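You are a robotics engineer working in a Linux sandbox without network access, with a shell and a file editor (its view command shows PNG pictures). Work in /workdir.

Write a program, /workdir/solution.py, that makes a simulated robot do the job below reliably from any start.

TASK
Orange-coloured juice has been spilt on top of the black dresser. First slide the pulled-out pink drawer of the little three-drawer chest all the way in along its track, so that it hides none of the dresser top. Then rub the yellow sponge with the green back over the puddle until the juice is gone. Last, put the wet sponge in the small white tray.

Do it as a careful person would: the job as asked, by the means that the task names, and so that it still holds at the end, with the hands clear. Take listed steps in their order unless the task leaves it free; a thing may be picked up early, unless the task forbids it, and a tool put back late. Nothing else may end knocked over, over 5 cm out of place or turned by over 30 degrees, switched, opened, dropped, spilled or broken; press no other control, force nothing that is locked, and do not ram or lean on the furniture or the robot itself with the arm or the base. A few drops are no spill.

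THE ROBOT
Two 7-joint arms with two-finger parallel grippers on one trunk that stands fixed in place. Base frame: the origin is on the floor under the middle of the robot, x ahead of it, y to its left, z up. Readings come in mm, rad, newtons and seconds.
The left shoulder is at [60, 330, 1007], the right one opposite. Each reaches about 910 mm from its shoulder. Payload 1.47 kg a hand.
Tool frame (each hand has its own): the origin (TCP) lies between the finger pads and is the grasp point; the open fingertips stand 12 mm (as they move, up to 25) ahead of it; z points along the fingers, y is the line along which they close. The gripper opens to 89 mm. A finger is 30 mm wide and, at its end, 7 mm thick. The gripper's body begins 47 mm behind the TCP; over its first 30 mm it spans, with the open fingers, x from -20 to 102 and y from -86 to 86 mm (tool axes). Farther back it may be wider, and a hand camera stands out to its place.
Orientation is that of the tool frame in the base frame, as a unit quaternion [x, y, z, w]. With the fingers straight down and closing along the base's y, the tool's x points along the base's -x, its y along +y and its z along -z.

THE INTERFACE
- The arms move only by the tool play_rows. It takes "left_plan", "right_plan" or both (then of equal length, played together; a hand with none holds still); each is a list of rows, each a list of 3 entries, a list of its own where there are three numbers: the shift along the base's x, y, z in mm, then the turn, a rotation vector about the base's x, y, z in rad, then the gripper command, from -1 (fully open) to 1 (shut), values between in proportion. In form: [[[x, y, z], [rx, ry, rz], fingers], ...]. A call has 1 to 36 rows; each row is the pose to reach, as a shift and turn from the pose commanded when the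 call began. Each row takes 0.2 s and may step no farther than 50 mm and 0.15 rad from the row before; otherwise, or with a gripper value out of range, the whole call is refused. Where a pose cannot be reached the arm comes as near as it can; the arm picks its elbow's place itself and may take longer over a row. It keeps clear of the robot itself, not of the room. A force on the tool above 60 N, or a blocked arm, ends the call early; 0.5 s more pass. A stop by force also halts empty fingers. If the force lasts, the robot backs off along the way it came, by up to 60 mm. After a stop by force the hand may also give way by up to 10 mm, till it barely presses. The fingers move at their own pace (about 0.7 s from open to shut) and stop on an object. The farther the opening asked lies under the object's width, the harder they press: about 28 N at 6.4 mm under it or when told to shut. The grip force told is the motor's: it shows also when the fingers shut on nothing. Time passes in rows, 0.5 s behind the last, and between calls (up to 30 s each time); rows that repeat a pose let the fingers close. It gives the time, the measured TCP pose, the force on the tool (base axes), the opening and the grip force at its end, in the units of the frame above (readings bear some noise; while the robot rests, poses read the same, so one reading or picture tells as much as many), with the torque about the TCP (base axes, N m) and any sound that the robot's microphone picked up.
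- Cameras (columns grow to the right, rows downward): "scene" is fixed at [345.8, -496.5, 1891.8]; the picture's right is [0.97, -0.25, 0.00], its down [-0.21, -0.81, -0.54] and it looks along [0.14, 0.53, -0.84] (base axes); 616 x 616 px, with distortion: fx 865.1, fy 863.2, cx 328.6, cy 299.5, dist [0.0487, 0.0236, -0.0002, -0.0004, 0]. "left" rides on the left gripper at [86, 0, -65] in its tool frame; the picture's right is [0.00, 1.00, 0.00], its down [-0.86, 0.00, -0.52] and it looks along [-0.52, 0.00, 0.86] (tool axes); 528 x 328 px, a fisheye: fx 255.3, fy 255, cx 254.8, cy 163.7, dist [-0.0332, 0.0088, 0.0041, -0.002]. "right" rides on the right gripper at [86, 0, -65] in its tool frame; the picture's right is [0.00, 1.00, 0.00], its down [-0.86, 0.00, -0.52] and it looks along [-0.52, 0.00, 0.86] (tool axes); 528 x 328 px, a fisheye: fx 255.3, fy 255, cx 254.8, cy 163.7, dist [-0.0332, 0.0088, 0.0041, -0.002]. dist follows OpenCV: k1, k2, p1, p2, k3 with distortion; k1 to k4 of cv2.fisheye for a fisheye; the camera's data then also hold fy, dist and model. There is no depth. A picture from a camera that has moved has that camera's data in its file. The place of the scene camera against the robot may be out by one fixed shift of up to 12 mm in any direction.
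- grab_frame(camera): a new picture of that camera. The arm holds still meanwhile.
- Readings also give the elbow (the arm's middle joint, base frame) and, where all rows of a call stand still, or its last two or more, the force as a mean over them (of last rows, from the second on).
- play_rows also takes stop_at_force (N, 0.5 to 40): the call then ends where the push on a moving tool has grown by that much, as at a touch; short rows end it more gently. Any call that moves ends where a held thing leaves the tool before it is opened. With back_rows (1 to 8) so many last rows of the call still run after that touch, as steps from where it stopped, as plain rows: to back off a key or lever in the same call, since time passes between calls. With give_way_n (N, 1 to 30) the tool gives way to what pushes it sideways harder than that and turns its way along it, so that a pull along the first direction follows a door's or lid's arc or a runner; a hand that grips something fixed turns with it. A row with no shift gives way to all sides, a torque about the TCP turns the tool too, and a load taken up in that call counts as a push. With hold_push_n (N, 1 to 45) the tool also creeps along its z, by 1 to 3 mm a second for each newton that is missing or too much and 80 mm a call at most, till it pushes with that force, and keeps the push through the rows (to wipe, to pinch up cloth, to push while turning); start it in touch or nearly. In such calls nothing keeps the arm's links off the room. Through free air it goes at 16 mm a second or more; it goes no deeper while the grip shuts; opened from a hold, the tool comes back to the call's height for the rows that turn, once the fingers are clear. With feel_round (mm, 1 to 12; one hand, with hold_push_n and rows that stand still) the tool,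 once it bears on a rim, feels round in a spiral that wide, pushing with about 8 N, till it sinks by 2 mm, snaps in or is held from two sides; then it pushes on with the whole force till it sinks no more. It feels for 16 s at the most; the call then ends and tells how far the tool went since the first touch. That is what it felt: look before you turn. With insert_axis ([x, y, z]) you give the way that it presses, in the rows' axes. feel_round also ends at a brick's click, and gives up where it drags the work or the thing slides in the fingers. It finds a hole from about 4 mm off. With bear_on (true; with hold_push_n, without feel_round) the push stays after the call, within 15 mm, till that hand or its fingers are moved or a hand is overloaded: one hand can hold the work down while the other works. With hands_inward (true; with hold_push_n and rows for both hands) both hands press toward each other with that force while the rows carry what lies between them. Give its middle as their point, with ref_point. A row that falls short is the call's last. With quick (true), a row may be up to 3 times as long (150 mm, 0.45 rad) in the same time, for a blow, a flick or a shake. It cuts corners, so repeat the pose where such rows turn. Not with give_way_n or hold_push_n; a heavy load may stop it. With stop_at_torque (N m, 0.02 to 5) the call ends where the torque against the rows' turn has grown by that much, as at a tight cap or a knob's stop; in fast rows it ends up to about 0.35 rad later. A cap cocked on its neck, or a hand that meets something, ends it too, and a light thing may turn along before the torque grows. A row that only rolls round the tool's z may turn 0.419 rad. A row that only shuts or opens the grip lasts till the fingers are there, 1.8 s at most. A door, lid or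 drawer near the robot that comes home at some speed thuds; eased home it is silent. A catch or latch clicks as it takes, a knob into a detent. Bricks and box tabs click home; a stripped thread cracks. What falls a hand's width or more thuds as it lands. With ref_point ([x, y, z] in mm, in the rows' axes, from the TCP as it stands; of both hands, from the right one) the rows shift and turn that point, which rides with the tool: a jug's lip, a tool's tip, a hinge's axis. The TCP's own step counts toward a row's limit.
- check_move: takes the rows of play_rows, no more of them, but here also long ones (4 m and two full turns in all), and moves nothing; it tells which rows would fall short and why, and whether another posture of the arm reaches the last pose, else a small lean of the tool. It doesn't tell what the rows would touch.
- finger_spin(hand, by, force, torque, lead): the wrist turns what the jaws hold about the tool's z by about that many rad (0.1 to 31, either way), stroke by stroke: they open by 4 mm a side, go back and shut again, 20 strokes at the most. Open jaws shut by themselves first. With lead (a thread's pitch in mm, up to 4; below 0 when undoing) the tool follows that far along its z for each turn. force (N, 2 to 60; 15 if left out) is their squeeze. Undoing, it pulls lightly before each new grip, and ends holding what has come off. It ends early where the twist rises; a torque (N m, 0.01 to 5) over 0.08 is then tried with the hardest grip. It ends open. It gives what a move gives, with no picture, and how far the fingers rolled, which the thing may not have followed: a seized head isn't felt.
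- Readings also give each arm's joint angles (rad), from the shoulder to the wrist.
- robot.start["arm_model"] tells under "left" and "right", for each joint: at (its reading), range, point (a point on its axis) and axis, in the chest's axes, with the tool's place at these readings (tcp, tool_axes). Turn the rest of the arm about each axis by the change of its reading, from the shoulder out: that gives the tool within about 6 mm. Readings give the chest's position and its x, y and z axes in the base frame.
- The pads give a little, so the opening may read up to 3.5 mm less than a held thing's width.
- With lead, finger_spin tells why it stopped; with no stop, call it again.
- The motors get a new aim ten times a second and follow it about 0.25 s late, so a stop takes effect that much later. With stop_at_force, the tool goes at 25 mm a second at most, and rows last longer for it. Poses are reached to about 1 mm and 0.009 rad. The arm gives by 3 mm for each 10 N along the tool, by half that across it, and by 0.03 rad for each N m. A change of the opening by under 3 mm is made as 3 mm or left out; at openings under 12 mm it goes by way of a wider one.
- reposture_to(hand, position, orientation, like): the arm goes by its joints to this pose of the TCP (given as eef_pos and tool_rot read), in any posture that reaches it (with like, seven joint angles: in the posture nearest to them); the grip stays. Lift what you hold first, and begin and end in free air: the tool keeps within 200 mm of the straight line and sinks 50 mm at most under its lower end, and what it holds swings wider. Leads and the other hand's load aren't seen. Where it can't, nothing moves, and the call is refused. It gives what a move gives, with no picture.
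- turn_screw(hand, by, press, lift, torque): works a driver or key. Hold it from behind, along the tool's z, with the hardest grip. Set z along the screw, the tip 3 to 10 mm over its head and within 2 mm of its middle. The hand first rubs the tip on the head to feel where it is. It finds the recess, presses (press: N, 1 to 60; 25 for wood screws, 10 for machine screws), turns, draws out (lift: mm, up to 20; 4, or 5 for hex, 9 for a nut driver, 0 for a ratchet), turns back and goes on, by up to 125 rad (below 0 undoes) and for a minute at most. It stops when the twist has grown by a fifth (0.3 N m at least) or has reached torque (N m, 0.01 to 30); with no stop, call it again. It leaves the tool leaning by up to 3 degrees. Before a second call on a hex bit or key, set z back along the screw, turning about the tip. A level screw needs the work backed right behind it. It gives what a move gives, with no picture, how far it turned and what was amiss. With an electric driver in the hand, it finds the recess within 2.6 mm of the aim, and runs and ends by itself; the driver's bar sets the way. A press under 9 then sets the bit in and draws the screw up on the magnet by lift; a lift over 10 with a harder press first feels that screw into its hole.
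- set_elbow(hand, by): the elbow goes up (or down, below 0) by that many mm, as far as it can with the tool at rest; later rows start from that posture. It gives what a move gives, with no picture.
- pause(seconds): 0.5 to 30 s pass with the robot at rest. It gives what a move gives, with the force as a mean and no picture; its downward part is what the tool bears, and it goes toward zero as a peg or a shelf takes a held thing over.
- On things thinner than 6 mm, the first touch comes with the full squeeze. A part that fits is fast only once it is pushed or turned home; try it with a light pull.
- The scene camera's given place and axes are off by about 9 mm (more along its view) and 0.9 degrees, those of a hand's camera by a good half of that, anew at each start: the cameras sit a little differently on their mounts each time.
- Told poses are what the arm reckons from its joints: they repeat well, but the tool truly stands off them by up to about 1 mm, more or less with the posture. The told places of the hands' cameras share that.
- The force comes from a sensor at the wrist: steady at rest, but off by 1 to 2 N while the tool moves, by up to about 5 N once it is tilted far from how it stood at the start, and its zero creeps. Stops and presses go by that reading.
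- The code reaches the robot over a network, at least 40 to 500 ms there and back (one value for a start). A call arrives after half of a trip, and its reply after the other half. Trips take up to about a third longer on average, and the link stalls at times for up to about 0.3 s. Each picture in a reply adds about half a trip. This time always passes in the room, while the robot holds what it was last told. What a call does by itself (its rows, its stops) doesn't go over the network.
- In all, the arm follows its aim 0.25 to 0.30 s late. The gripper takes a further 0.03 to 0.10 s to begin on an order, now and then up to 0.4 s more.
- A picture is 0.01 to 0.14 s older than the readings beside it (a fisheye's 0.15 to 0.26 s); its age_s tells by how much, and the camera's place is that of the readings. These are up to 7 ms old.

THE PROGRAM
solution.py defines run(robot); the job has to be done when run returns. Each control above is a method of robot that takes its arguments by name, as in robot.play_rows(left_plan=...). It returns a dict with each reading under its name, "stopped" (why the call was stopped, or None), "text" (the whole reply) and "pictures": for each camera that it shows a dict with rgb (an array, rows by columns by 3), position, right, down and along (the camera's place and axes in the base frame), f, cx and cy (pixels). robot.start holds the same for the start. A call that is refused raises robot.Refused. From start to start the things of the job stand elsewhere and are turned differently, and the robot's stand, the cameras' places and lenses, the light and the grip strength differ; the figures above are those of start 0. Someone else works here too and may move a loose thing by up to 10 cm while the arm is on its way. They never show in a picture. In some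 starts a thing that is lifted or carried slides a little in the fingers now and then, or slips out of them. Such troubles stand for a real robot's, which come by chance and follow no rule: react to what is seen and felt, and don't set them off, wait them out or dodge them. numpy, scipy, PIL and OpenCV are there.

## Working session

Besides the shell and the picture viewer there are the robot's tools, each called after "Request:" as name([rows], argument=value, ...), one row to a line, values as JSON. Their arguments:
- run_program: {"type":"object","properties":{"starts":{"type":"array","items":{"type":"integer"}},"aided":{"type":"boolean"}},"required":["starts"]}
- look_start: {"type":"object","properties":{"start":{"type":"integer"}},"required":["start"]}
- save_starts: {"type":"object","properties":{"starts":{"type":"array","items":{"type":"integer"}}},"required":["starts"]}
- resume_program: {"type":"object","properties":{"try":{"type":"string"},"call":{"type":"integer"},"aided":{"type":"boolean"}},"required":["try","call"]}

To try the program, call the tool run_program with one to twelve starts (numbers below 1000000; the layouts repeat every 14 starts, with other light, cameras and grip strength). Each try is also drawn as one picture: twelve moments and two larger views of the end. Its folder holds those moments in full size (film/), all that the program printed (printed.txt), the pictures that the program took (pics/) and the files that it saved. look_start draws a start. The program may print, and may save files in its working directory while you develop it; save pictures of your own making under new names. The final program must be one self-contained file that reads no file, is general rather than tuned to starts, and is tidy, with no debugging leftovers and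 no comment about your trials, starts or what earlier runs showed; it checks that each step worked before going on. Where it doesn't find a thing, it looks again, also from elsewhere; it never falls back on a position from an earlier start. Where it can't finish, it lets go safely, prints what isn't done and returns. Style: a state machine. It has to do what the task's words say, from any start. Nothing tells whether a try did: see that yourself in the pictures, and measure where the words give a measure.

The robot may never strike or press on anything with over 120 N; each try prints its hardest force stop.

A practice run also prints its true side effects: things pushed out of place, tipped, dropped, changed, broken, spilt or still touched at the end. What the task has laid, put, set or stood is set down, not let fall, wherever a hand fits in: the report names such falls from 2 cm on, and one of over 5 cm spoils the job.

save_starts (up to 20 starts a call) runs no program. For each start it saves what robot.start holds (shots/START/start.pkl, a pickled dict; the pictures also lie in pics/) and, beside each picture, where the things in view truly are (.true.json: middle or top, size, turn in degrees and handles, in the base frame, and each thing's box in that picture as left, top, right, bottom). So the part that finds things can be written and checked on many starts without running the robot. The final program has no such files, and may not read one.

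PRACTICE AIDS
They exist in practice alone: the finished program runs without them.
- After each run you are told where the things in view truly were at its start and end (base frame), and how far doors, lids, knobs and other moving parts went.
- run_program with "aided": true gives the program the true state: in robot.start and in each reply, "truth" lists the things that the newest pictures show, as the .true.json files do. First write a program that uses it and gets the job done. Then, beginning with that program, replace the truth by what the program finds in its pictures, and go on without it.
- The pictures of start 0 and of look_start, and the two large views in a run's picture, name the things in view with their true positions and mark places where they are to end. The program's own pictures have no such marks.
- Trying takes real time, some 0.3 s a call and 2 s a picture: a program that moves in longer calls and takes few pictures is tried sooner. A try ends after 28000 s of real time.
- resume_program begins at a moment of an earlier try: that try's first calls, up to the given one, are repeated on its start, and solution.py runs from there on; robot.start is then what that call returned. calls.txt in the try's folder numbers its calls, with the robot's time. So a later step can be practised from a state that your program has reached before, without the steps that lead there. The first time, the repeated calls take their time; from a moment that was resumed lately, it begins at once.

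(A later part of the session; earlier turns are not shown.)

Request:
run_program(starts=[14000,28001,42002,56003,70004,84005,98006,112007,126008,140009,154010,168011])

```text
start 14000: the program ran to its end; ended at 140 s after 66 calls; force stops 0; side effects: none; picture: runs/020_start14000/film.png
truly, at the start (base frame, mm): pink mini drawer middle [622.0, -175.0, 897.0], slid to 98.8 (shut 0.0, open 120.0); sponge middle [649.0, 11.0, 886.0]; drip tray middle [535.0, 201.0, 882.0], turned -55.0 degrees; hair clip jaw middle [572.0, -179.0, 890.0], turned to -0.0 degrees (shut 0.0, open 24.0); hair clip middle [584.0, -178.0, 890.0], turned -78.0 degrees; hair clip jaw middle [707.0, -164.0, 1163.0], turned to -0.0 degrees (shut 0.0, open 24.0); green mini drawer middle [720.0, -167.0, 1043.0], slid to 0.0 (shut 0.0, open 120.0); hair clip middle [719.0, -162.0, 1163.0], turned -73.0 degrees; bangle middle [657.0, -172.0, 890.0], turned -86.0 degrees; receipt pad middle [736.0, -165.0, 1096.0], turned -78.0 degrees; hairpin tin middle [736.0, -161.0, 1120.0], turned -89.0 degrees; hairpin tin lid middle [735.0, -161.0, 1149.0], turned to -0.0 degrees (shut 0.0, open 110.0); blue mini drawer middle [720.0, -167.0, 970.0], slid to 0.0 (shut 0.0, open 120.0); mini drawer chest middle [737.0, -165.0, 982.0], turned -85.0 degrees; bangle middle [756.0, -164.0, 965.0], turned -81.0 degrees; lashes box middle [501.0, 368.0, 891.0], turned -109.0 degrees
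truly, at the end (base frame, mm): pink mini drawer middle [726.0, -167.0, 897.0], slid to 0.0 (shut 0.0, open 120.0); sponge middle [534.0, 201.0, 890.0]; drip tray middle [535.0, 201.0, 882.0], turned -55.0 degrees; lashes box middle [501.0, 368.0, 891.0], turned -109.0 degrees; cold cream jar lid middle [575.0, 439.0, 923.0], turned -80.0 degrees; hair serum bottle cap middle [758.0, 243.0, 1041.0], turned -88.0 degrees; cold cream jar middle [575.0, 439.0, 898.0], turned -80.0 degrees; gold choker middle [484.0, 471.0, 875.0], turned -85.0 degrees; bead bracelet middle [483.0, 489.0, 885.0], turned -85.0 degrees; perfume bottle cap middle [683.0, 419.0, 985.0], turned -83.0 degrees; hair serum bottle middle [758.0, 243.0, 957.0], turned -88.0 degrees; perfume bottle middle [683.0, 419.0, 928.0], turned -83.0 degrees; night milk bottle cap middle [754.0, 351.0, 979.0], turned -84.0 degrees; eyeshadow palette lid middle [558.0, 525.0, 915.0], turned to -0.0 degrees (shut 0.0, open 110.0); musk box middle [775.0, 109.0, 967.0], turned -86.0 degrees; eyeshadow palette middle [558.0, 525.0, 907.0], turned -81.0 degrees
truly, parts that move: pink mini drawer slides from 0 (shut) to 120 (open) mm: 98.8 at the start, -0 to 98.8 on the way, 0 at the end; hair clip jaw turns from 0 (shut) to 24 (open) degrees: -0 at the start, -0 to -0 on the way, -0 at the end; hair clip jaw turns from 0 (shut) to 24 (open) degrees: -0 at the start, -0 to -0 on the way, -0 at the end; green mini drawer slides from 0 (shut) to 120 (open) mm: 0 at the start, 0 to 0 on the way, 0 at the end; hairpin tin lid turns from 0 (shut) to 110 (open) degrees: -0 at the start, -0 to -0 on the way, -0 at the end; blue mini drawer slides from 0 (shut) to 120 (open) mm: 0 at the start, 0 to 0 on the way, 0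 at the end; hair clip jaw turns from 0 (shut) to 24 (open) degrees: -0 at the start, -0 to -0 on the way, -0 at the end; hair clip jaw turns from 0 (shut) to 24 (open) degrees: -0 at the start, -0 to -0 on the way, -0 at the end
The job is done.

start 28001: the program ran to its end; ended at 180 s after 80 calls; force stops 0; side effects: none; picture: runs/020_start28001/film.png
truly, at the start (base frame, mm): pink mini drawer middle [667.0, -144.0, 902.0], slid to 106.0 (shut 0.0, open 120.0); sponge middle [738.0, 102.0, 891.0]; drip tray middle [648.0, 273.0, 887.0], turned -179.0 degrees; lashes box middle [538.0, 397.0, 905.0], turned -65.0 degrees; hair oil bottle middle [742.0, -762.0, 1038.0], turned -153.0 degrees; gold choker middle [518.0, 499.0, 880.0], turned -83.0 degrees; cold cream jar lid middle [610.0, 470.0, 928.0], turned -78.0 degrees; bead bracelet middle [516.0, 517.0, 890.0], turned -83.0 degrees; cold cream jar middle [610.0, 470.0, 903.0], turned -78.0 degrees
truly, at the end (base frame, mm): pink mini drawer middle [777.0, -131.0, 902.0], slid to -0.0 (shut 0.0, open 120.0); sponge middle [645.0, 273.0, 895.0]; drip tray middle [648.0, 273.0, 887.0], turned -179.0 degrees; lashes box middle [538.0, 397.0, 905.0], turned -65.0 degrees; cold cream jar lid middle [610.0, 470.0, 928.0], turned -78.0 degrees; gold choker middle [518.0, 499.0, 880.0], turned -83.0 degrees; cold cream jar middle [610.0, 470.0, 903.0], turned -78.0 degrees; bead bracelet middle [516.0, 517.0, 890.0], turned -83.0 degrees; hair serum bottle cap middle [798.0, 279.0, 1047.0], turned -86.0 degrees; perfume bottle cap middle [718.0, 453.0, 991.0], turned -81.0 degrees
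truly, parts that move: pink mini drawer slides from 0 (shut) to 120 (open) mm: 106 at the start, -0 to 106 on the way, -0 at the end; hair clip jaw turns from 0 (shut) to 24 (open) degrees: -0 at the start, -0 to -0 on the way, -0 at the end; hair clip jaw turns from 0 (shut) to 24 (open) degrees: -0 at the start, -0 to -0 on the way, -0 at the end; hair clip jaw turns from 0 (shut) to 24 (open) degrees: -0 at the start, -0 to -0 on the way, -0 at the end; green mini drawer slides from 0 (shut) to 120 (open) mm: 0 at the start, 0 to 0 on the way, 0 at the end; hairpin tin lid turns from 0 (shut) to 110 (open) degrees: -0 at the start, -0 to -0 on the way, -0 at the end; blue mini drawer slides from 0 (shut) to 120 (open) mm: 0 at the start, 0 to 0 on the way, 0 at the end; hair clip jaw turns from 0 (shut) to 24 (open) degrees: -0 at the start, -0 to -0 on the way, -0 at the end
The job is done.

start 42002: the program ran to its end; ended at 185 s after 84 calls; force stops 0; side effects: none; picture: runs/020_start42002/film.png
truly, at the start (base frame, mm): pink mini drawer middle [570.0, -232.0, 900.0], slid to 112.4 (shut 0.0, open 120.0); sponge middle [692.0, 147.0, 889.0]; drip tray middle [547.0, 184.0, 885.0], turned -108.0 degrees; hair clip jaw middle [633.0, -233.0, 1039.0], turned to -0.0 degrees (shut 0.0, open 24.0); hair clip jaw middle [520.0, -230.0, 893.0], turned to -0.0 degrees (shut 0.0, open 24.0); lashes box middle [526.0, 321.0, 903.0], turned -74.0 degrees; hair clip jaw middle [670.0, -231.0, 1165.0], turned to -0.0 degrees (shut 0.0, open 24.0); hair clip middle [532.0, -230.0, 893.0], turned -84.0 degrees; hair clip middle [682.0, -230.0, 1165.0], turned -80.0 degrees; hair clip jaw middle [633.0, -232.0, 966.0], turned to -0.0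 degrees (shut 0.0, open 24.0); hairpin tin lid middle [699.0, -231.0, 1152.0], turned to -0.0 degrees (shut 0.0, open 110.0); hairpin tin middle [699.0, -231.0, 1123.0], turned -96.0 degrees; green mini drawer middle [683.0, -235.0, 1046.0], slid to 0.0 (shut 0.0, open 120.0); receipt pad middle [699.0, -235.0, 1099.0], turned -85.0 degrees; bangle middle [606.0, -233.0, 893.0], turned -92.0 degrees; blue mini drawer middle [683.0, -235.0, 973.0], slid to 0.0 (shut 0.0, open 120.0)
truly, at the end (base frame, mm): pink mini drawer middle [695.0, -236.0, 900.0], slid to 0.0 (shut 0.0, open 120.0); sponge middle [545.0, 183.0, 893.0]; drip tray middle [547.0, 184.0, 885.0], turned -108.0 degrees; lashes box middle [526.0, 321.0, 903.0], turned -74.0 degrees; cold cream jar lid middle [608.0, 384.0, 926.0], turned -87.0 degrees; gold choker middle [521.0, 425.0, 878.0], turned -92.0 degrees; cold cream jar middle [608.0, 384.0, 901.0], turned -87.0 degrees; bead bracelet middle [522.0, 443.0, 888.0], turned -92.0 degrees; hair clip jaw middle [644.0, -234.0, 1039.0], turned to -0.0 degrees (shut 0.0, open 24.0); perfume bottle cap middle [712.0, 352.0, 988.0], turned -89.0 degrees; hair serum bottle cap middle [767.0, 168.0, 1044.0], turned -94.0 degrees; eyeshadow palette lid middle [600.0, 471.0, 918.0], turned to -0.0 degrees (shut 0.0, open 110.0); hair clip jaw middle [681.0, -232.0, 1165.0], turned to -0.0 degrees (shut 0.0, open 24.0); hair clip jaw middle [645.0, -233.0, 966.0], turned to -0.0 degrees (shut 0.0, open 24.0); eyeshadow palette middle [601.0, 471.0, 910.0], turned -88.0 degrees; perfume bottle middle [712.0, 352.0, 931.0], turned -89.0 degrees
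truly, parts that move: pink mini drawer slides from 0 (shut) to 120 (open) mm: 112.4 at the start, -0 to 112.4 on the way, 0 at the end; hair clip jaw turns from 0 (shut) to 24 (open) degrees: -0 at the start, -0 to -0 on the way, -0 at the end; hair clip jaw turns from 0 (shut) to 24 (open) degrees: -0 at the start, -0 to -0 on the way, -0 at the end; hair clip jaw turns from 0 (shut) to 24 (open) degrees: -0 at the start, -0 to -0 on the way, -0 at the end; hair clip jaw turns from 0 (shut) to 24 (open) degrees: -0 at the start, -0 to -0 on the way, -0 at the end; hairpin tin lid turns from 0 (shut) to 110 (open) degrees: -0 at the start, -0 to -0 on the way, -0 at the end; green mini drawer slides from 0 (shut) to 120 (open) mm: 0 at the start, 0 to 0 on the way, 0 at the end; blue mini drawer slides from 0 (shut) to 120 (open) mm: 0 at the start, 0 to 0 on the way, 0 at the end
The job is done.

start 56003: the program ran to its end; ended at 149 s after 66 calls; force stops 0; side effects: none; picture: runs/020_start56003/film.png
truly, at the start (base frame, mm): pink mini drawer middle [609.0, -290.0, 893.0], slid to 116.0 (shut 0.0, open 120.0); sponge middle [706.0, -44.0, 882.0]; drip tray middle [607.0, 120.0, 878.0], turned -100.0 degrees; lashes box middle [592.0, 264.0, 896.0], turned -76.0 degrees; hair clip jaw middle [559.0, -286.0, 886.0], turned to -0.0 degrees (shut 0.0, open 24.0); hair clip middle [571.0, -287.0, 886.0], turned -86.0 degrees; cold cream jar lid middle [676.0, 323.0, 919.0], turned -89.0 degrees; gold choker middle [591.0, 368.0, 871.0], turned -94.0 degrees; cold cream jar middle [676.0, 323.0, 894.0], turned -89.0 degrees; bead bracelet middle [593.0, 386.0, 881.0], turned -94.0 degrees; greeting cards box middle [558.0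, -1001.0, 1031.0], turned 168.0 degrees; hair serum bottle cap middle [826.0, 100.0, 1037.0], turned -97.0 degrees; musk box middle [822.0, -34.0, 962.0], turned -95.0 degrees; body lotion bottle cap middle [805.0, -124.0, 1014.0], turned -92.0 degrees
truly, at the end (base frame, mm): pink mini drawer middle [726.0, -298.0, 893.0], slid to -0.0 (shut 0.0, open 120.0); sponge middle [608.0, 122.0, 886.0]; drip tray middle [607.0, 120.0, 878.0], turned -100.0 degrees; lashes box middle [592.0, 264.0, 896.0], turned -76.0 degrees; gold choker middle [591.0, 368.0, 871.0], turned -94.0 degrees; bead bracelet middle [593.0, 386.0, 881.0], turned -94.0 degrees; cold cream jar lid middle [676.0, 323.0, 919.0], turned -89.0 degrees; hair clip jaw middle [676.0, -294.0, 1032.0], turned to -0.0 degrees (shut 0.0, open 24.0); cold cream jar middle [676.0, 323.0, 894.0], turned -89.0 degrees; hair clip jaw middle [713.0, -294.0, 1158.0], turned to -0.0 degrees (shut 0.0, open 24.0); lip gloss cap middle [622.0, 482.0, 946.0], turned -94.0 degrees; eyeshadow palette lid middle [672.0, 410.0, 911.0], turned to -0.0 degrees (shut 0.0, open 110.0); lip gloss cap middle [594.0, 512.0, 946.0], turned -94.0 degrees; eyeshadow palette middle [673.0, 410.0, 903.0], turned -90.0 degrees; hair clip middle [725.0, -293.0, 1158.0], turned -82.0 degrees; eyeshadow palette lid middle [672.0, 412.0, 895.0], turned to -0.0 degrees (shut 0.0, open 110.0)
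truly, parts that move: pink mini drawer slides from 0 (shut) to 120 (open) mm: 116 at the start, -0 to 116 on the way, -0 at the end; hair clip jaw turns from 0 (shut) to 24 (open) degrees: -0 at the start, -0 to -0 on the way, -0 at the end; eyeshadow palette lid turns from 0 (shut) to 110 (open) degrees: -0 at the start, -0 to -0 on the way, -0 at the end; eyeshadow palette lid turns from 0 (shut) to 110 (open) degrees: -0 at the start, -0 to -0 on the way, -0 at the end; hair clip jaw turns from 0 (shut) to 24 (open) degrees: -0 at the start, -0 to -0 on the way, -0 at the end; hair clip jaw turns from 0 (shut) to 24 (open) degrees: -0 at the start, -0 to -0 on the way, -0 at the end; green mini drawer slides from 0 (shut) to 120 (open) mm: 0 at the start, 0 to 0 on the way, 0 at the end; hairpin tin lid turns from 0 (shut) to 110 (open) degrees: -0 at the start, -0 to -0 on the way, -0 at the end
The job is done.

start 70004: the program ran to its end; ended at 183 s after 84 calls; force stops 0; side effects: none; picture: runs/020_start70004/film.png
truly, at the start (base frame, mm): pink mini drawer middle [637.0, -190.0, 895.0], slid to 98.9 (shut 0.0, open 120.0); sponge middle [677.0, -26.0, 885.0]; drip tray middle [647.0, 185.0, 881.0], turned 52.0 degrees; hair clip jaw middle [587.0, -193.0, 888.0], turned to -0.0 degrees (shut 0.0, open 24.0); hair clip middle [599.0, -191.0, 889.0], turned -79.0 degrees; hair clip jaw middle [723.0, -180.0, 1161.0], turned to -0.0 degrees (shut 0.0, open 24.0); green mini drawer middle [736.0, -183.0, 1041.0], slid to 0.0 (shut 0.0, open 120.0); hair clip middle [734.0, -178.0, 1161.0], turned -75.0 degrees; bangle middle [673.0, -188.0, 888.0], turned -87.0 degrees; receipt pad middle [752.0, -182.0, 1095.0], turned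 -79.0 degrees; hairpin tin middle [751.0, -178.0, 1119.0], turned -90.0 degrees; hairpin tin lid middle [751.0, -178.0, 1148.0], turned to -0.0 degrees (shut 0.0, open 110.0); blue mini drawer middle [736.0, -183.0, 968.0], slid to 0.0 (shut 0.0, open 120.0); mini drawer chest middle [753.0, -182.0, 981.0], turned -86.0 degrees; bangle middle [772.0, -181.0, 963.0], turned -82.0 degrees; lashes box middle [528.0, 356.0, 889.0], turned 147.0 degrees
truly, at the end (base frame, mm): pink mini drawer middle [739.0, -183.0, 895.0], slid to -0.0 (shut 0.0, open 120.0); sponge middle [645.0, 186.0, 889.0]; drip tray middle [647.0, 185.0, 881.0], turned 52.0 degrees; lashes box middle [528.0, 356.0, 889.0], turned 147.0 degrees; cold cream jar lid middle [604.0, 426.0, 921.0], turned -81.0 degrees; gold choker middle [514.0, 459.0, 873.0], turned -86.0 degrees; cold cream jar middle [604.0, 426.0, 896.0], turned -81.0 degrees; bead bracelet middle [513.0, 477.0, 883.0], turned -86.0 degrees; hair serum bottle cap middle [782.0, 225.0, 1040.0], turned -89.0 degrees; perfume bottle cap middle [711.0, 403.0, 984.0], turned -84.0 degrees; eyeshadow palette lid middle [588.0, 511.0, 914.0], turned to -0.0 degrees (shut 0.0, open 110.0); eyeshadow palette middle [589.0, 511.0, 905.0], turned -82.0 degrees; hair serum bottle middle [782.0, 225.0, 955.0], turned -89.0 degrees; perfume bottle middle [711.0, 403.0, 927.0], turned -84.0 degrees; eyeshadow palette lid middle [588.0, 513.0, 898.0], turned to -0.0 degrees (shut 0.0, open 110.0); lip gloss cap middle [529.0, 576.0, 949.0], turned -86.0 degrees
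truly, parts that move: pink mini drawer slides from 0 (shut) to 120 (open) mm: 98.9 at the start, -0 to 98.9 on the way, -0 at the end; hair clip jaw turns from 0 (shut) to 24 (open) degrees: -0 at the start, -0 to -0 on the way, -0 at the end; hair clip jaw turns from 0 (shut) to 24 (open) degrees: -0 at the start, -0 to -0 on the way, -0 at the end; green mini drawer slides from 0 (shut) to 120 (open) mm: 0 at the start, 0 to 0 on the way, 0 at the end; hairpin tin lid turns from 0 (shut) to 110 (open) degrees: -0 at the start, -0 to -0 on the way, -0 at the end; blue mini drawer slides from 0 (shut) to 120 (open) mm: 0 at the start, 0 to 0 on the way, 0 at the end; hair clip jaw turns from 0 (shut) to 24 (open) degrees: -0 at the start, -0 to -0 on the way, -0 at the end; hair clip jaw turns from 0 (shut) to 24 (open) degrees: -0 at the start, -0 to -0 on the way, -0 at the end
The job is done.

start 84005: the program ran to its end; ended at 215 s after 84 calls; force stops 0; side effects: none; picture: runs/020_start84005/film.png
truly, at the start (base frame, mm): pink mini drawer middle [570.0, -179.0, 897.0], slid to 114.3 (shut 0.0, open 120.0); sponge middle [643.0, -15.0, 886.0]; drip tray middle [570.0, 235.0, 882.0], turned 14.0 degrees; hair clip jaw middle [519.0, -182.0, 890.0], turned to -0.0 degrees (shut 0.0, open 24.0); hair clip middle [531.0, -180.0, 890.0], turned -80.0 degrees; hair clip jaw middle [670.0, -171.0, 1162.0], turned to -0.0 degrees (shut 0.0, open 24.0); hair clip middle [682.0, -169.0, 1162.0], turned -76.0 degrees; hairpin tin lid middle [699.0, -169.0, 1149.0], turned to -0.0 degrees (shut 0.0, open 110.0); green mini drawer middle [684.0, -174.0, 1043.0], slid to 0.0 (shut 0.0, open 120.0); hairpin tin middle [699.0, -169.0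, 1120.0], turned -91.0 degrees; receipt pad middle [700.0, -173.0, 1096.0], turned -80.0 degrees; bangle middle [605.0, -178.0, 890.0], turned -88.0 degrees; lashes box middle [485.0, 369.0, 882.0], turned -69.0 degrees; blue mini drawer middle [684.0, -174.0, 970.0], slid to 0.0 (shut 0.0, open 120.0); hair serum bottle cap middle [737.0, 234.0, 1041.0], turned -90.0 degrees; bangle middle [720.0, -172.0, 1038.0], turned -84.0 degrees
truly, at the end (base frame, mm): pink mini drawer middle [687.0, -174.0, 897.0], slid to -0.0 (shut 0.0, open 120.0); sponge middle [569.0, 236.0, 890.0]; drip tray middle [570.0, 235.0, 882.0], turned 14.0 degrees; lashes box middle [485.0, 369.0, 882.0], turned -69.0 degrees; cold cream jar lid middle [562.0, 437.0, 923.0], turned -82.0 degrees; hair serum bottle cap middle [737.0, 234.0, 1041.0], turned -90.0 degrees; cold cream jar middle [562.0, 437.0, 898.0], turned -82.0 degrees; perfume bottle cap middle [668.0, 413.0, 985.0], turned -85.0 degrees; gold choker middle [472.0, 472.0, 875.0], turned -87.0 degrees; bead bracelet middle [471.0, 490.0, 885.0], turned -87.0 degrees; hair serum bottle middle [737.0, 234.0, 956.0], turned -90.0 degrees; night milk bottle cap middle [736.0, 342.0, 979.0], turned -86.0 degrees; musk box middle [748.0, 100.0, 966.0], turned -88.0 degrees; perfume bottle middle [668.0, 413.0, 928.0], turned -85.0 degrees; hair clip jaw middle [637.0, -176.0, 1036.0], turned to -0.0 degrees (shut 0.0, open 24.0); body lotion bottle cap middle [743.0, 8.0, 1018.0], turned -85.0 degrees
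truly, parts that move: pink mini drawer slides from 0 (shut) to 120 (open) mm: 114.3 at the start, -0 to 114.3 on the way, -0 at the end; hair clip jaw turns from 0 (shut) to 24 (open) degrees: -0 at the start, -0 to -0 on the way, -0 at the end; hair clip jaw turns from 0 (shut) to 24 (open) degrees: -0 at the start, -0 to -0 on the way, -0 at the end; hairpin tin lid turns from 0 (shut) to 110 (open) degrees: -0 at the start, -0 to -0 on the way, -0 at the end; green mini drawer slides from 0 (shut) to 120 (open) mm: 0 at the start, 0 to 0 on the way, 0 at the end; blue mini drawer slides from 0 (shut) to 120 (open) mm: 0 at the start, 0 to 0 on the way, 0 at the end; hair clip jaw turns from 0 (shut) to 24 (open) degrees: -0 at the start, -0 to -0 on the way, -0 at the end; hair clip jaw turns from 0 (shut) to 24 (open) degrees: -0 at the start, -0 to -0 on the way, -0 at the end
The job is done.

start 98006: the program ran to its end; ended at 174 s after 64 calls; force stops 0; side effects: none; picture: runs/020_start98006/film.png
truly, at the start (base frame, mm): pink mini drawer middle [589.0, -191.0, 896.0], slid to 118.9 (shut 0.0, open 120.0); sponge middle [656.0, 34.0, 886.0]; drip tray middle [545.0, 182.0, 882.0], turned 92.0 degrees; hair clip jaw middle [539.0, -194.0, 889.0], turned to -0.0 degrees (shut 0.0, open 24.0); hair clip jaw middle [694.0, -180.0, 1162.0], turned to -0.0 degrees (shut 0.0, open 24.0); hair clip middle [551.0, -193.0, 890.0], turned -79.0 degrees; lashes box middle [500.0, 356.0, 899.0], turned -68.0 degrees; hair clip middle [706.0, -178.0, 1162.0], turned -75.0 degrees; hairpin tin lid middle [723.0, -178.0, 1149.0], turned to -0.0 degrees (shut 0.0, open 110.0); hairpin tin middle [723.0, -178.0, 1120.0], turned -90.0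 degrees; green mini drawer middle [707.0, -184.0, 1042.0], slid to 0.0 (shut 0.0, open 120.0); receipt pad middle [723.0, -182.0, 1096.0], turned -79.0 degrees; hair serum bottle cap middle [754.0, 225.0, 1041.0], turned -89.0 degrees; bangle middle [624.0, -189.0, 889.0], turned -87.0 degrees; body lotion bottle cap middle [764.0, 0.0, 1018.0], turned -84.0 degrees; blue mini drawer middle [707.0, -184.0, 969.0], slid to 0.0 (shut 0.0, open 120.0)
truly, at the end (base frame, mm): pink mini drawer middle [719.0, -183.0, 896.0], slid to 0.0 (shut 0.0, open 120.0); sponge middle [546.0, 183.0, 890.0]; drip tray middle [545.0, 182.0, 882.0], turned 92.0 degrees; lashes box middle [500.0, 356.0, 899.0], turned -68.0 degrees; cold cream jar lid middle [576.0, 426.0, 922.0], turned -81.0 degrees; cold cream jar middle [576.0, 426.0, 897.0], turned -81.0 degrees; gold choker middle [486.0, 459.0, 874.0], turned -86.0 degrees; hair serum bottle cap middle [754.0, 225.0, 1041.0], turned -89.0 degrees; bead bracelet middle [485.0, 477.0, 884.0], turned -86.0 degrees; perfume bottle cap middle [683.0, 403.0, 985.0], turned -84.0 degrees; hair serum bottle middle [754.0, 225.0, 956.0], turned -89.0 degrees; perfume bottle middle [683.0, 403.0, 928.0], turned -84.0 degrees; night milk bottle cap middle [752.0, 333.0, 979.0], turned -85.0 degrees; eyeshadow palette lid middle [560.0, 511.0, 915.0], turned to -0.0 degrees (shut 0.0, open 110.0); eyeshadow palette middle [561.0, 512.0, 906.0], turned -82.0 degrees; perfume bottle cap middle [694.0, 458.0, 989.0], turned -86.0 degrees
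truly, parts that move: pink mini drawer slides from 0 (shut) to 120 (open) mm: 118.9 at the start, -0 to 118.9 on the way, 0 at the end; hair clip jaw turns from 0 (shut) to 24 (open) degrees: -0 at the start, -0 to -0 on the way, -0 at the end; hair clip jaw turns from 0 (shut) to 24 (open) degrees: -0 at the start, -0 to -0 on the way, -0 at the end; hairpin tin lid turns from 0 (shut) to 110 (open) degrees: -0 at the start, -0 to -0 on the way, -0 at the end; green mini drawer slides from 0 (shut) to 120 (open) mm: 0 at the start, 0 to 0 on the way, 0 at the end; blue mini drawer slides from 0 (shut) to 120 (open) mm: 0 at the start, 0 to 0 on the way, 0 at the end; hair clip jaw turns from 0 (shut) to 24 (open) degrees: -0 at the start, -0 to -0 on the way, -0 at the end; hair clip jaw turns from 0 (shut) to 24 (open) degrees: -0 at the start, -0 to -0 on the way, -0 at the end
The job is done.

start 112007: the program ran to its end; ended at 162 s after 66 calls; force stops 0; side effects: none; picture: runs/020_start112007/film.png
truly, at the start (base frame, mm): pink mini drawer middle [636.0, -260.0, 897.0], slid to 100.6 (shut 0.0, open 120.0); sponge middle [580.0, -30.0, 887.0]; drip tray middle [728.0, 156.0, 883.0], turned -93.0 degrees; lashes box middle [599.0, 296.0, 900.0], turned -76.0 degrees; greeting cards box middle [575.0, -970.0, 1035.0], turned 168.0 degrees; cold cream jar lid middle [683.0, 355.0, 923.0], turned -89.0 degrees; gold choker middle [597.0, 400.0, 875.0], turned -94.0 degrees
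truly, at the end (base frame, mm): pink mini drawer middle [748.0, -266.0, 897.0], slid to -0.0 (shut 0.0, open 120.0); sponge middle [729.0, 157.0, 891.0]; drip tray middle [728.0, 156.0, 883.0], turned -93.0 degrees; lashes box middle [599.0, 296.0, 900.0], turned -76.0 degrees; gold choker middle [597.0, 400.0, 875.0], turned -94.0 degrees; bead bracelet middle [599.0, 418.0, 885.0], turned -94.0 degrees; cold cream jar lid middle [683.0, 355.0, 923.0], turned -89.0 degrees; cold cream jar middle [683.0, 355.0, 898.0], turned -89.0 degrees; hair clip jaw middle [698.0, -262.0, 1036.0], turned to -0.0 degrees (shut 0.0, open 24.0); lip gloss cap middle [628.0, 513.0, 951.0], turned -94.0 degrees; eyeshadow palette lid middle [678.0, 442.0, 916.0], turned to -0.0 degrees (shut 0.0, open 110.0); eyeshadow palette middle [678.0, 442.0, 907.0], turned -90.0 degrees; perfume bottle cap middle [786.0, 319.0, 986.0], turned -91.0 degrees; lip gloss cap middle [599.0, 544.0, 951.0], turned -94.0 degrees; hair clip jaw middle [735.0, -261.0, 1163.0], turned to -0.0 degrees (shut 0.0, open 24.0); eyeshadow palette lid middle [678.0, 444.0, 900.0], turned to -0.0 degrees (shut 0.0, open 110.0)
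truly, parts that move: pink mini drawer slides from 0 (shut) to 120 (open) mm: 100.6 at the start, -0 to 100.6 on the way, -0 at the end; eyeshadow palette lid turns from 0 (shut) to 110 (open) degrees: -0 at the start, -0 to -0 on the way, -0 at the end; eyeshadow palette lid turns from 0 (shut) to 110 (open) degrees: -0 at the start, -0 to -0 on the way, -0 at the end; eyeshadow palette lid turns from 0 (shut) to 110 (open) degrees: -0 at the start, -0 to -0 on the way, -0 at the end; hair clip jaw turns from 0 (shut) to 24 (open) degrees: -0 at the start, -0 to -0 on the way, -0 at the end; hair clip jaw turns from 0 (shut) to 24 (open) degrees: -0 at the start, -0 to -0 on the way, -0 at the end; hair clip jaw turns from 0 (shut) to 24 (open) degrees: -0 at the start, -0 to -0 on the way, -0 at the end; green mini drawer slides from 0 (shut) to 120 (open) mm: 0 at the start, 0 to 0 on the way, 0 at the end
The job is done.

start 126008: the program ran to its end; ended at 182 s after 74 calls; force stops 0; side effects: none; picture: runs/020_start126008/film.png
truly, at the start (base frame, mm): pink mini drawer middle [567.0, -229.0, 894.0], slid to 110.0 (shut 0.0, open 120.0); sponge middle [573.0, -18.0, 883.0]; drip tray middle [570.0, 175.0, 879.0], turned -7.0 degrees; hair clip jaw middle [664.0, -224.0, 1160.0], turned to -0.0 degrees (shut 0.0, open 24.0); hair clip middle [676.0, -223.0, 1160.0], turned -78.0 degrees; hairpin tin lid middle [693.0, -224.0, 1146.0], turned to -0.0 degrees (shut 0.0, open 110.0); hairpin tin middle [693.0, -224.0, 1117.0], turned -94.0 degrees; receipt pad middle [693.0, -228.0, 1093.0], turned -83.0 degrees; green mini drawer middle [677.0, -228.0, 1040.0], slid to 0.0 (shut 0.0, open 120.0); hair clip jaw middle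 [517.0, -229.0, 887.0], turned to -0.0 degrees (shut 0.0, open 24.0); hair clip middle [529.0, -228.0, 887.0], turned -82.0 degrees; lashes box middle [501.0, 323.0, 897.0], turned -72.0 degrees; bangle middle [713.0, -228.0, 1035.0], turned -86.0 degrees; blue mini drawer middle [677.0, -228.0, 967.0], slid to 0.0 (shut 0.0, open 120.0); bangle middle [603.0, -229.0, 887.0], turned -90.0 degrees; mini drawer chest middle [695.0, -228.0, 980.0], turned -90.0 degrees
truly, at the end (base frame, mm): pink mini drawer middle [681.0, -228.0, 894.0], slid to 0.0 (shut 0.0, open 120.0); sponge middle [567.0, 176.0, 887.0]; drip tray middle [570.0, 175.0, 879.0], turned -7.0 degrees; lashes box middle [501.0, 323.0, 897.0], turned -72.0 degrees; cold cream jar lid middle [580.0, 388.0, 920.0], turned -85.0 degrees; gold choker middle [492.0, 426.0, 872.0], turned -90.0 degrees; cold cream jar middle [580.0, 388.0, 895.0], turned -85.0 degrees; bead bracelet middle [492.0, 444.0, 882.0], turned -90.0 degrees; perfume bottle cap middle [685.0, 359.0, 983.0], turned -87.0 degrees; hair serum bottle cap middle [747.0, 177.0, 1039.0], turned -92.0 degrees; hair clip jaw middle [631.0, -228.0, 1033.0], turned to -0.0 degrees (shut 0.0, open 24.0); eyeshadow palette lid middle [569.0, 474.0, 913.0], turned to -0.0 degrees (shut 0.0, open 110.0); perfume bottle middle [685.0, 359.0, 926.0], turned -87.0 degrees; hair clip jaw middle [668.0, -224.0, 1160.0], turned to -0.0 degrees (shut 0.0, open 24.0); eyeshadow palette middle [570.0, 474.0, 904.0], turned -86.0 degrees; night milk bottle cap middle [751.0, 285.0, 977.0], turned -88.0 degrees
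truly, parts that move: pink mini drawer slides from 0 (shut) to 120 (open) mm: 110 at the start, 0 to 110 on the way, 0 at the end; hair clip jaw turns from 0 (shut) to 24 (open) degrees: -0 at the start, -0 to -0 on the way, -0 at the end; hairpin tin lid turns from 0 (shut) to 110 (open) degrees: -0 at the start, -0 to -0 on the way, -0 at the end; green mini drawer slides from 0 (shut) to 120 (open) mm: 0 at the start, 0 to 0 on the way, 0 at the end; hair clip jaw turns from 0 (shut) to 24 (open) degrees: -0 at the start, -0 to -0 on the way, -0 at the end; blue mini drawer slides from 0 (shut) to 120 (open) mm: 0 at the start, 0 to 0 on the way, 0 at the end; hair clip jaw turns from 0 (shut) to 24 (open) degrees: -0 at the start, -0 to -0 on the way, -0 at the end; hair clip jaw turns from 0 (shut) to 24 (open) degrees: -0 at the start, -0 to -0 on the way, -0 at the end
The job is done.

start 140009: the program ran to its end; ended at 153 s after 66 calls; force stops 0; side effects: none; picture: runs/020_start140009/film.png
truly, at the start (base frame, mm): pink mini drawer middle [605.0, -151.0, 897.0], slid to 98.8 (shut 0.0, open 120.0); sponge middle [632.0, 78.0, 886.0]; drip tray middle [625.0, 246.0, 882.0], turned 34.0 degrees; hair oil bottle cap middle [618.0, -773.0, 1109.0], turned -159.0 degrees; hair oil bottle middle [618.0, -773.0, 1032.0], turned -159.0 degrees; lashes box middle [517.0, 399.0, 900.0], turned -71.0 degrees; greeting cards box middle [605.0, -864.0, 1035.0], turned 174.0 degrees; ubtan jar lid middle [702.0, -741.0, 997.0], turned -149.0 degrees; ubtan jar middle [702.0, -741.0, 977.0], turned -149.0 degrees; cold cream jar lid middle [596.0, 466.0, 923.0], turned -84.0 degrees; hair serum bottle cap middle [766.0, 259.0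, 1041.0], turned -91.0 degrees; gold choker middle [507.0, 503.0, 875.0], turned -89.0 degrees; cold cream jar middle [596.0, 466.0, 898.0], turned -84.0 degrees; hair clip jaw middle [555.0, -152.0, 890.0], turned to -0.0 degrees (shut 0.0, open 24.0); perfume bottle cap middle [773.0, -594.0, 1043.0], turned -104.0 degrees; bead bracelet middle [506.0, 521.0, 885.0], turned -89.0 degrees
truly, at the end (base frame, mm): pink mini drawer middle [716.0, -147.0, 897.0], slid to 0.0 (shut 0.0, open 120.0); sponge middle [621.0, 246.0, 890.0]; drip tray middle [625.0, 246.0, 882.0], turned 34.0 degrees; lashes box middle [517.0, 399.0, 900.0], turned -71.0 degrees; hair serum bottle cap middle [766.0, 259.0, 1041.0], turned -91.0 degrees; cold cream jar lid middle [596.0, 466.0, 923.0], turned -84.0 degrees; cold cream jar middle [596.0, 466.0, 898.0], turned -84.0 degrees; gold choker middle [507.0, 503.0, 875.0], turned -89.0 degrees; perfume bottle cap middle [701.0, 439.0, 985.0], turned -86.0 degrees; bead bracelet middle [506.0, 521.0, 885.0], turned -89.0 degrees; hair serum bottle middle [766.0, 259.0, 956.0], turned -91.0 degrees; musk box middle [775.0, 124.0, 966.0], turned -90.0 degrees; body lotion bottle cap middle [767.0, 33.0, 1018.0], turned -86.0 degrees; night milk bottle cap middle [768.0, 367.0, 979.0], turned -87.0 degrees; perfume bottle middle [701.0, 439.0, 928.0], turned -86.0 degrees; hair clip jaw middle [665.0, -148.0, 1036.0], turned to -0.0 degrees (shut 0.0, open 24.0)
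truly, parts that move: pink mini drawer slides from 0 (shut) to 120 (open) mm: 98.8 at the start, -0 to 98.8 on the way, 0 at the end; hair clip jaw turns from 0 (shut) to 24 (open) degrees: -0 at the start, -0 to -0 on the way, -0 at the end; hair clip jaw turns from 0 (shut) to 24 (open) degrees: -0 at the start, -0 to -0 on the way, -0 at the end; hair clip jaw turns from 0 (shut) to 24 (open) degrees: -0 at the start, -0 to -0 on the way, -0 at the end; green mini drawer slides from 0 (shut) to 120 (open) mm: 0 at the start, 0 to 0 on the way, 0 at the end; hairpin tin lid turns from 0 (shut) to 110 (open) degrees: -0 at the start, -0 to -0 on the way, -0 at the end; blue mini drawer slides from 0 (shut) to 120 (open) mm: 0 at the start, 0 to 0 on the way, 0 at the end; hair clip jaw turns from 0 (shut) to 24 (open) degrees: -0 at the start, -0 to -0 on the way, -0 at the end
The job is done.

start 154010: the program ran to its end; ended at 145 s after 65 calls; force stops 0; side effects: none; picture: runs/020_start154010/film.png
truly, at the start (base frame, mm): pink mini drawer middle [602.0, -105.0, 905.0], slid to 116.2 (shut 0.0, open 120.0); sponge middle [514.0, 88.0, 895.0]; drip tray middle [584.0, 310.0, 891.0], turned 89.0 degrees; hair clip jaw middle [553.0, -111.0, 898.0], turned to -0.0 degrees (shut 0.0, open 24.0); hair clip middle [564.0, -109.0, 899.0], turned -76.0 degrees; hair clip jaw middle [704.0, -89.0, 1171.0], turned to -0.0 degrees (shut 0.0, open 24.0); hair clip middle [716.0, -86.0, 1171.0], turned -72.0 degrees; hairpin tin lid middle [733.0, -86.0, 1158.0], turned to -0.0 degrees (shut 0.0, open 110.0); hairpin tin middle [733.0, -86.0, 1129.0], turned -87.0 degrees; green mini drawer middle [718.0, -91.0, 1051.0], slid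 to 0.0 (shut 0.0, open 120.0); receipt pad middle [734.0, -90.0, 1105.0], turned -76.0 degrees; lashes box middle [483.0, 437.0, 908.0], turned -65.0 degrees; bangle middle [638.0, -101.0, 898.0], turned -84.0 degrees; blue mini drawer middle [718.0, -91.0, 978.0], slid to 0.0 (shut 0.0, open 120.0); bangle middle [753.0, -87.0, 1046.0], turned -80.0 degrees; mini drawer chest middle [735.0, -89.0, 991.0], turned -83.0 degrees
truly, at the end (base frame, mm): pink mini drawer middle [721.0, -91.0, 905.0], slid to -0.0 (shut 0.0, open 120.0); sponge middle [584.0, 311.0, 899.0]; drip tray middle [584.0, 310.0, 891.0], turned 89.0 degrees; lashes box middle [483.0, 437.0, 908.0], turned -65.0 degrees; hair serum bottle cap middle [743.0, 319.0, 1050.0], turned -86.0 degrees; cold cream jar lid middle [554.0, 510.0, 931.0], turned -78.0 degrees; body lotion bottle cap middle [764.0, 94.0, 1027.0], turned -81.0 degrees; musk box middle [764.0, 186.0, 975.0], turned -84.0 degrees; hair serum bottle middle [743.0, 319.0, 965.0], turned -86.0 degrees; cold cream jar middle [554.0, 510.0, 906.0], turned -78.0 degrees; hair clip jaw middle [671.0, -96.0, 1044.0], turned to -0.0 degrees (shut 0.0, open 24.0); perfume bottle cap middle [662.0, 493.0, 994.0], turned -81.0 degrees; gold choker middle [462.0, 539.0, 883.0], turned -83.0 degrees; body lotion bottle middle [764.0, 94.0, 953.0], turned -81.0 degrees; hair clip jaw middle [708.0, -89.0, 1171.0], turned to -0.0 degrees (shut 0.0, open 24.0); bead bracelet middle [460.0, 556.0, 893.0], turned -83.0 degrees
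truly, parts that move: pink mini drawer slides from 0 (shut) to 120 (open) mm: 116.2 at the start, -0 to 116.2 on the way, -0 at the end; hair clip jaw turns from 0 (shut) to 24 (open) degrees: -0 at the start, -0 to -0 on the way, -0 at the end; hair clip jaw turns from 0 (shut) to 24 (open) degrees: -0 at the start, -0 to -0 on the way, -0 at the end; hairpin tin lid turns from 0 (shut) to 110 (open) degrees: -0 at the start, -0 to -0 on the way, -0 at the end; green mini drawer slides from 0 (shut) to 120 (open) mm: 0 at the start, 0 to 0 on the way, 0 at the end; blue mini drawer slides from 0 (shut) to 120 (open) mm: 0 at the start, 0 to 0 on the way, 0 at the end; hair clip jaw turns from 0 (shut) to 24 (open) degrees: -0 at the start, -0 to -0 on the way, -0 at the end; ring box lid turns from 0 (shut) to 110 (open) degrees: -0 at the start, -0 to -0 on the way, -0 at the end
The job is done.

start 168011: the program ran to its end; ended at 173 s after 67 calls; force stops 0; side effects: none; picture: runs/020_start168011/film.png
truly, at the start (base frame, mm): pink mini drawer middle [623.0, -208.0, 904.0], slid to 110.0 (shut 0.0, open 120.0); sponge middle [552.0, 5.0, 893.0]; drip tray middle [692.0, 202.0, 889.0], turned 172.0 degrees; hair oil bottle cap middle [595.0, -830.0, 1116.0], turned -163.0 degrees; lashes box middle [592.0, 347.0, 907.0], turned -75.0 degrees; hair oil bottle middle [595.0, -830.0, 1040.0], turned -163.0 degrees; greeting cards box middle [575.0, -919.0, 1042.0], turned 169.0 degrees; ubtan jar lid middle [681.0, -805.0, 1004.0], turned -153.0 degrees; gold choker middle [590.0, 451.0, 882.0], turned -93.0 degrees; ubtan jar middle [681.0, -805.0, 984.0], turned -153.0 degrees; cold cream jar lid middle [676.0, 407.0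, 930.0], turned -88.0 degrees; hair clip jaw middle [573.0, -204.0, 897.0], turned to -0.0 degrees (shut 0.0, open 24.0); hair clip middle [585.0, -205.0, 897.0], turned -86.0 degrees; bead bracelet middle [591.0, 469.0, 892.0], turned -93.0 degrees
truly, at the end (base frame, mm): pink mini drawer middle [744.0, -215.0, 904.0], slid to 0.0 (shut 0.0, open 120.0); sponge middle [691.0, 203.0, 897.0]; drip tray middle [692.0, 202.0, 889.0], turned 172.0 degrees; lashes box middle [592.0, 347.0, 907.0], turned -75.0 degrees; cold cream jar lid middle [676.0, 407.0, 930.0], turned -88.0 degrees; gold choker middle [590.0, 451.0, 882.0], turned -93.0 degrees; bead bracelet middle [591.0, 469.0, 892.0], turned -93.0 degrees; cold cream jar middle [676.0, 407.0, 905.0], turned -88.0 degrees; hair clip jaw middle [694.0, -211.0, 1043.0], turned to -0.0 degrees (shut 0.0, open 24.0); hair serum bottle cap middle [828.0, 186.0, 1048.0], turned -96.0 degrees; perfume bottle cap middle [779.0, 372.0, 992.0], turned -91.0 degrees
truly, parts that move: pink mini drawer slides from 0 (shut) to 120 (open) mm: 110 at the start, -0 to 110 on the way, 0 at the end; hair clip jaw turns from 0 (shut) to 24 (open) degrees: -0 at the start, -0 to -0 on the way, -0 at the end; hair clip jaw turns from 0 (shut) to 24 (open) degrees: -0 at the start, -0 to -0 on the way, -0 at the end; hair clip jaw turns from 0 (shut) to 24 (open) degrees: -0 at the start, -0 to -0 on the way, -0 at the end; green mini drawer slides from 0 (shut) to 120 (open) mm: 0 at the start, 0 to 0 on the way, 0 at the end; hairpin tin lid turns from 0 (shut) to 110 (open) degrees: -0 at the start, -0 to -0 on the way, -0 at the end; blue mini drawer slides from 0 (shut) to 120 (open) mm: 0 at the start, 0 to 0 on the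 way, 0 at the end; hair clip jaw turns from 0 (shut) to 24 (open) degrees: -0 at the start, -0 to -0 on the way, -0 at the end
The job is done.
```

```bash
cd /workdir/dev && cat ends.py; python3 ends.py 020; cp /tmp/ends.png /tmp/ends020.png; python3 ends.py 019; cp /tmp/ends.png /tmp/ends019.png; cd /workdir; cmp solution.py dev/main.py && echo same; wc solution.py; ls -d runs/020* runs/019*
```

```text
import sys,glob
from PIL import Image, ImageDraw
ds=sorted(glob.glob(f'/workdir/runs/{sys.argv[1]}_*'))
W,H=616,300
m=Image.new('RGB',(W*3,H*((len(ds)+2)//3)))
for i,d in enumerate(ds):
    f=sorted(glob.glob(d+'/film/*.png'))[-1]
    im=Image.open(f).convert('RGB')
    import numpy as np,cv2
    hsv=cv2.cvtColor(np.array(im),cv2.COLOR_RGB2HSV)
    k=((abs(hsv[...,0].astype(int)-106)<8)&(hsv[...,1]>130)&(hsv[...,2]>110)).astype(np.float32)
    g=((abs(hsv[...,0].astype(int)-73)<10)&(hsv[...,1]>80)&(hsv[...,2]>110)).astype(np.float32)
    sc=cv2.blur(k,(41,41))*cv2.blur(g,(41,41)); y=np.unravel_index(sc.argmax(),sc.shape)[0] if sc.max()>0 else 200
    y0=int(np.clip(y-110,0,im.size[1]-H)); im=im.crop((0,y0,W,y0+H))
    ImageDraw.Draw(im).text((4,4),d.split('_')[-1],fill=(0,255,255))
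    m.paste(im,((i%3)*W,(i//3)*H))
m.save('/tmp/ends.png')
same
  974  5279 45700 solution.py
runs/019_start122
runs/019_start124
runs/019_start133
runs/020_start112007
runs/020_start126008
runs/020_start14000
runs/020_start140009
runs/020_start154010
runs/020_start168011
runs/020_start28001
runs/020_start42002
runs/020_start56003
runs/020_start70004
runs/020_start84005
runs/020_start98006
```

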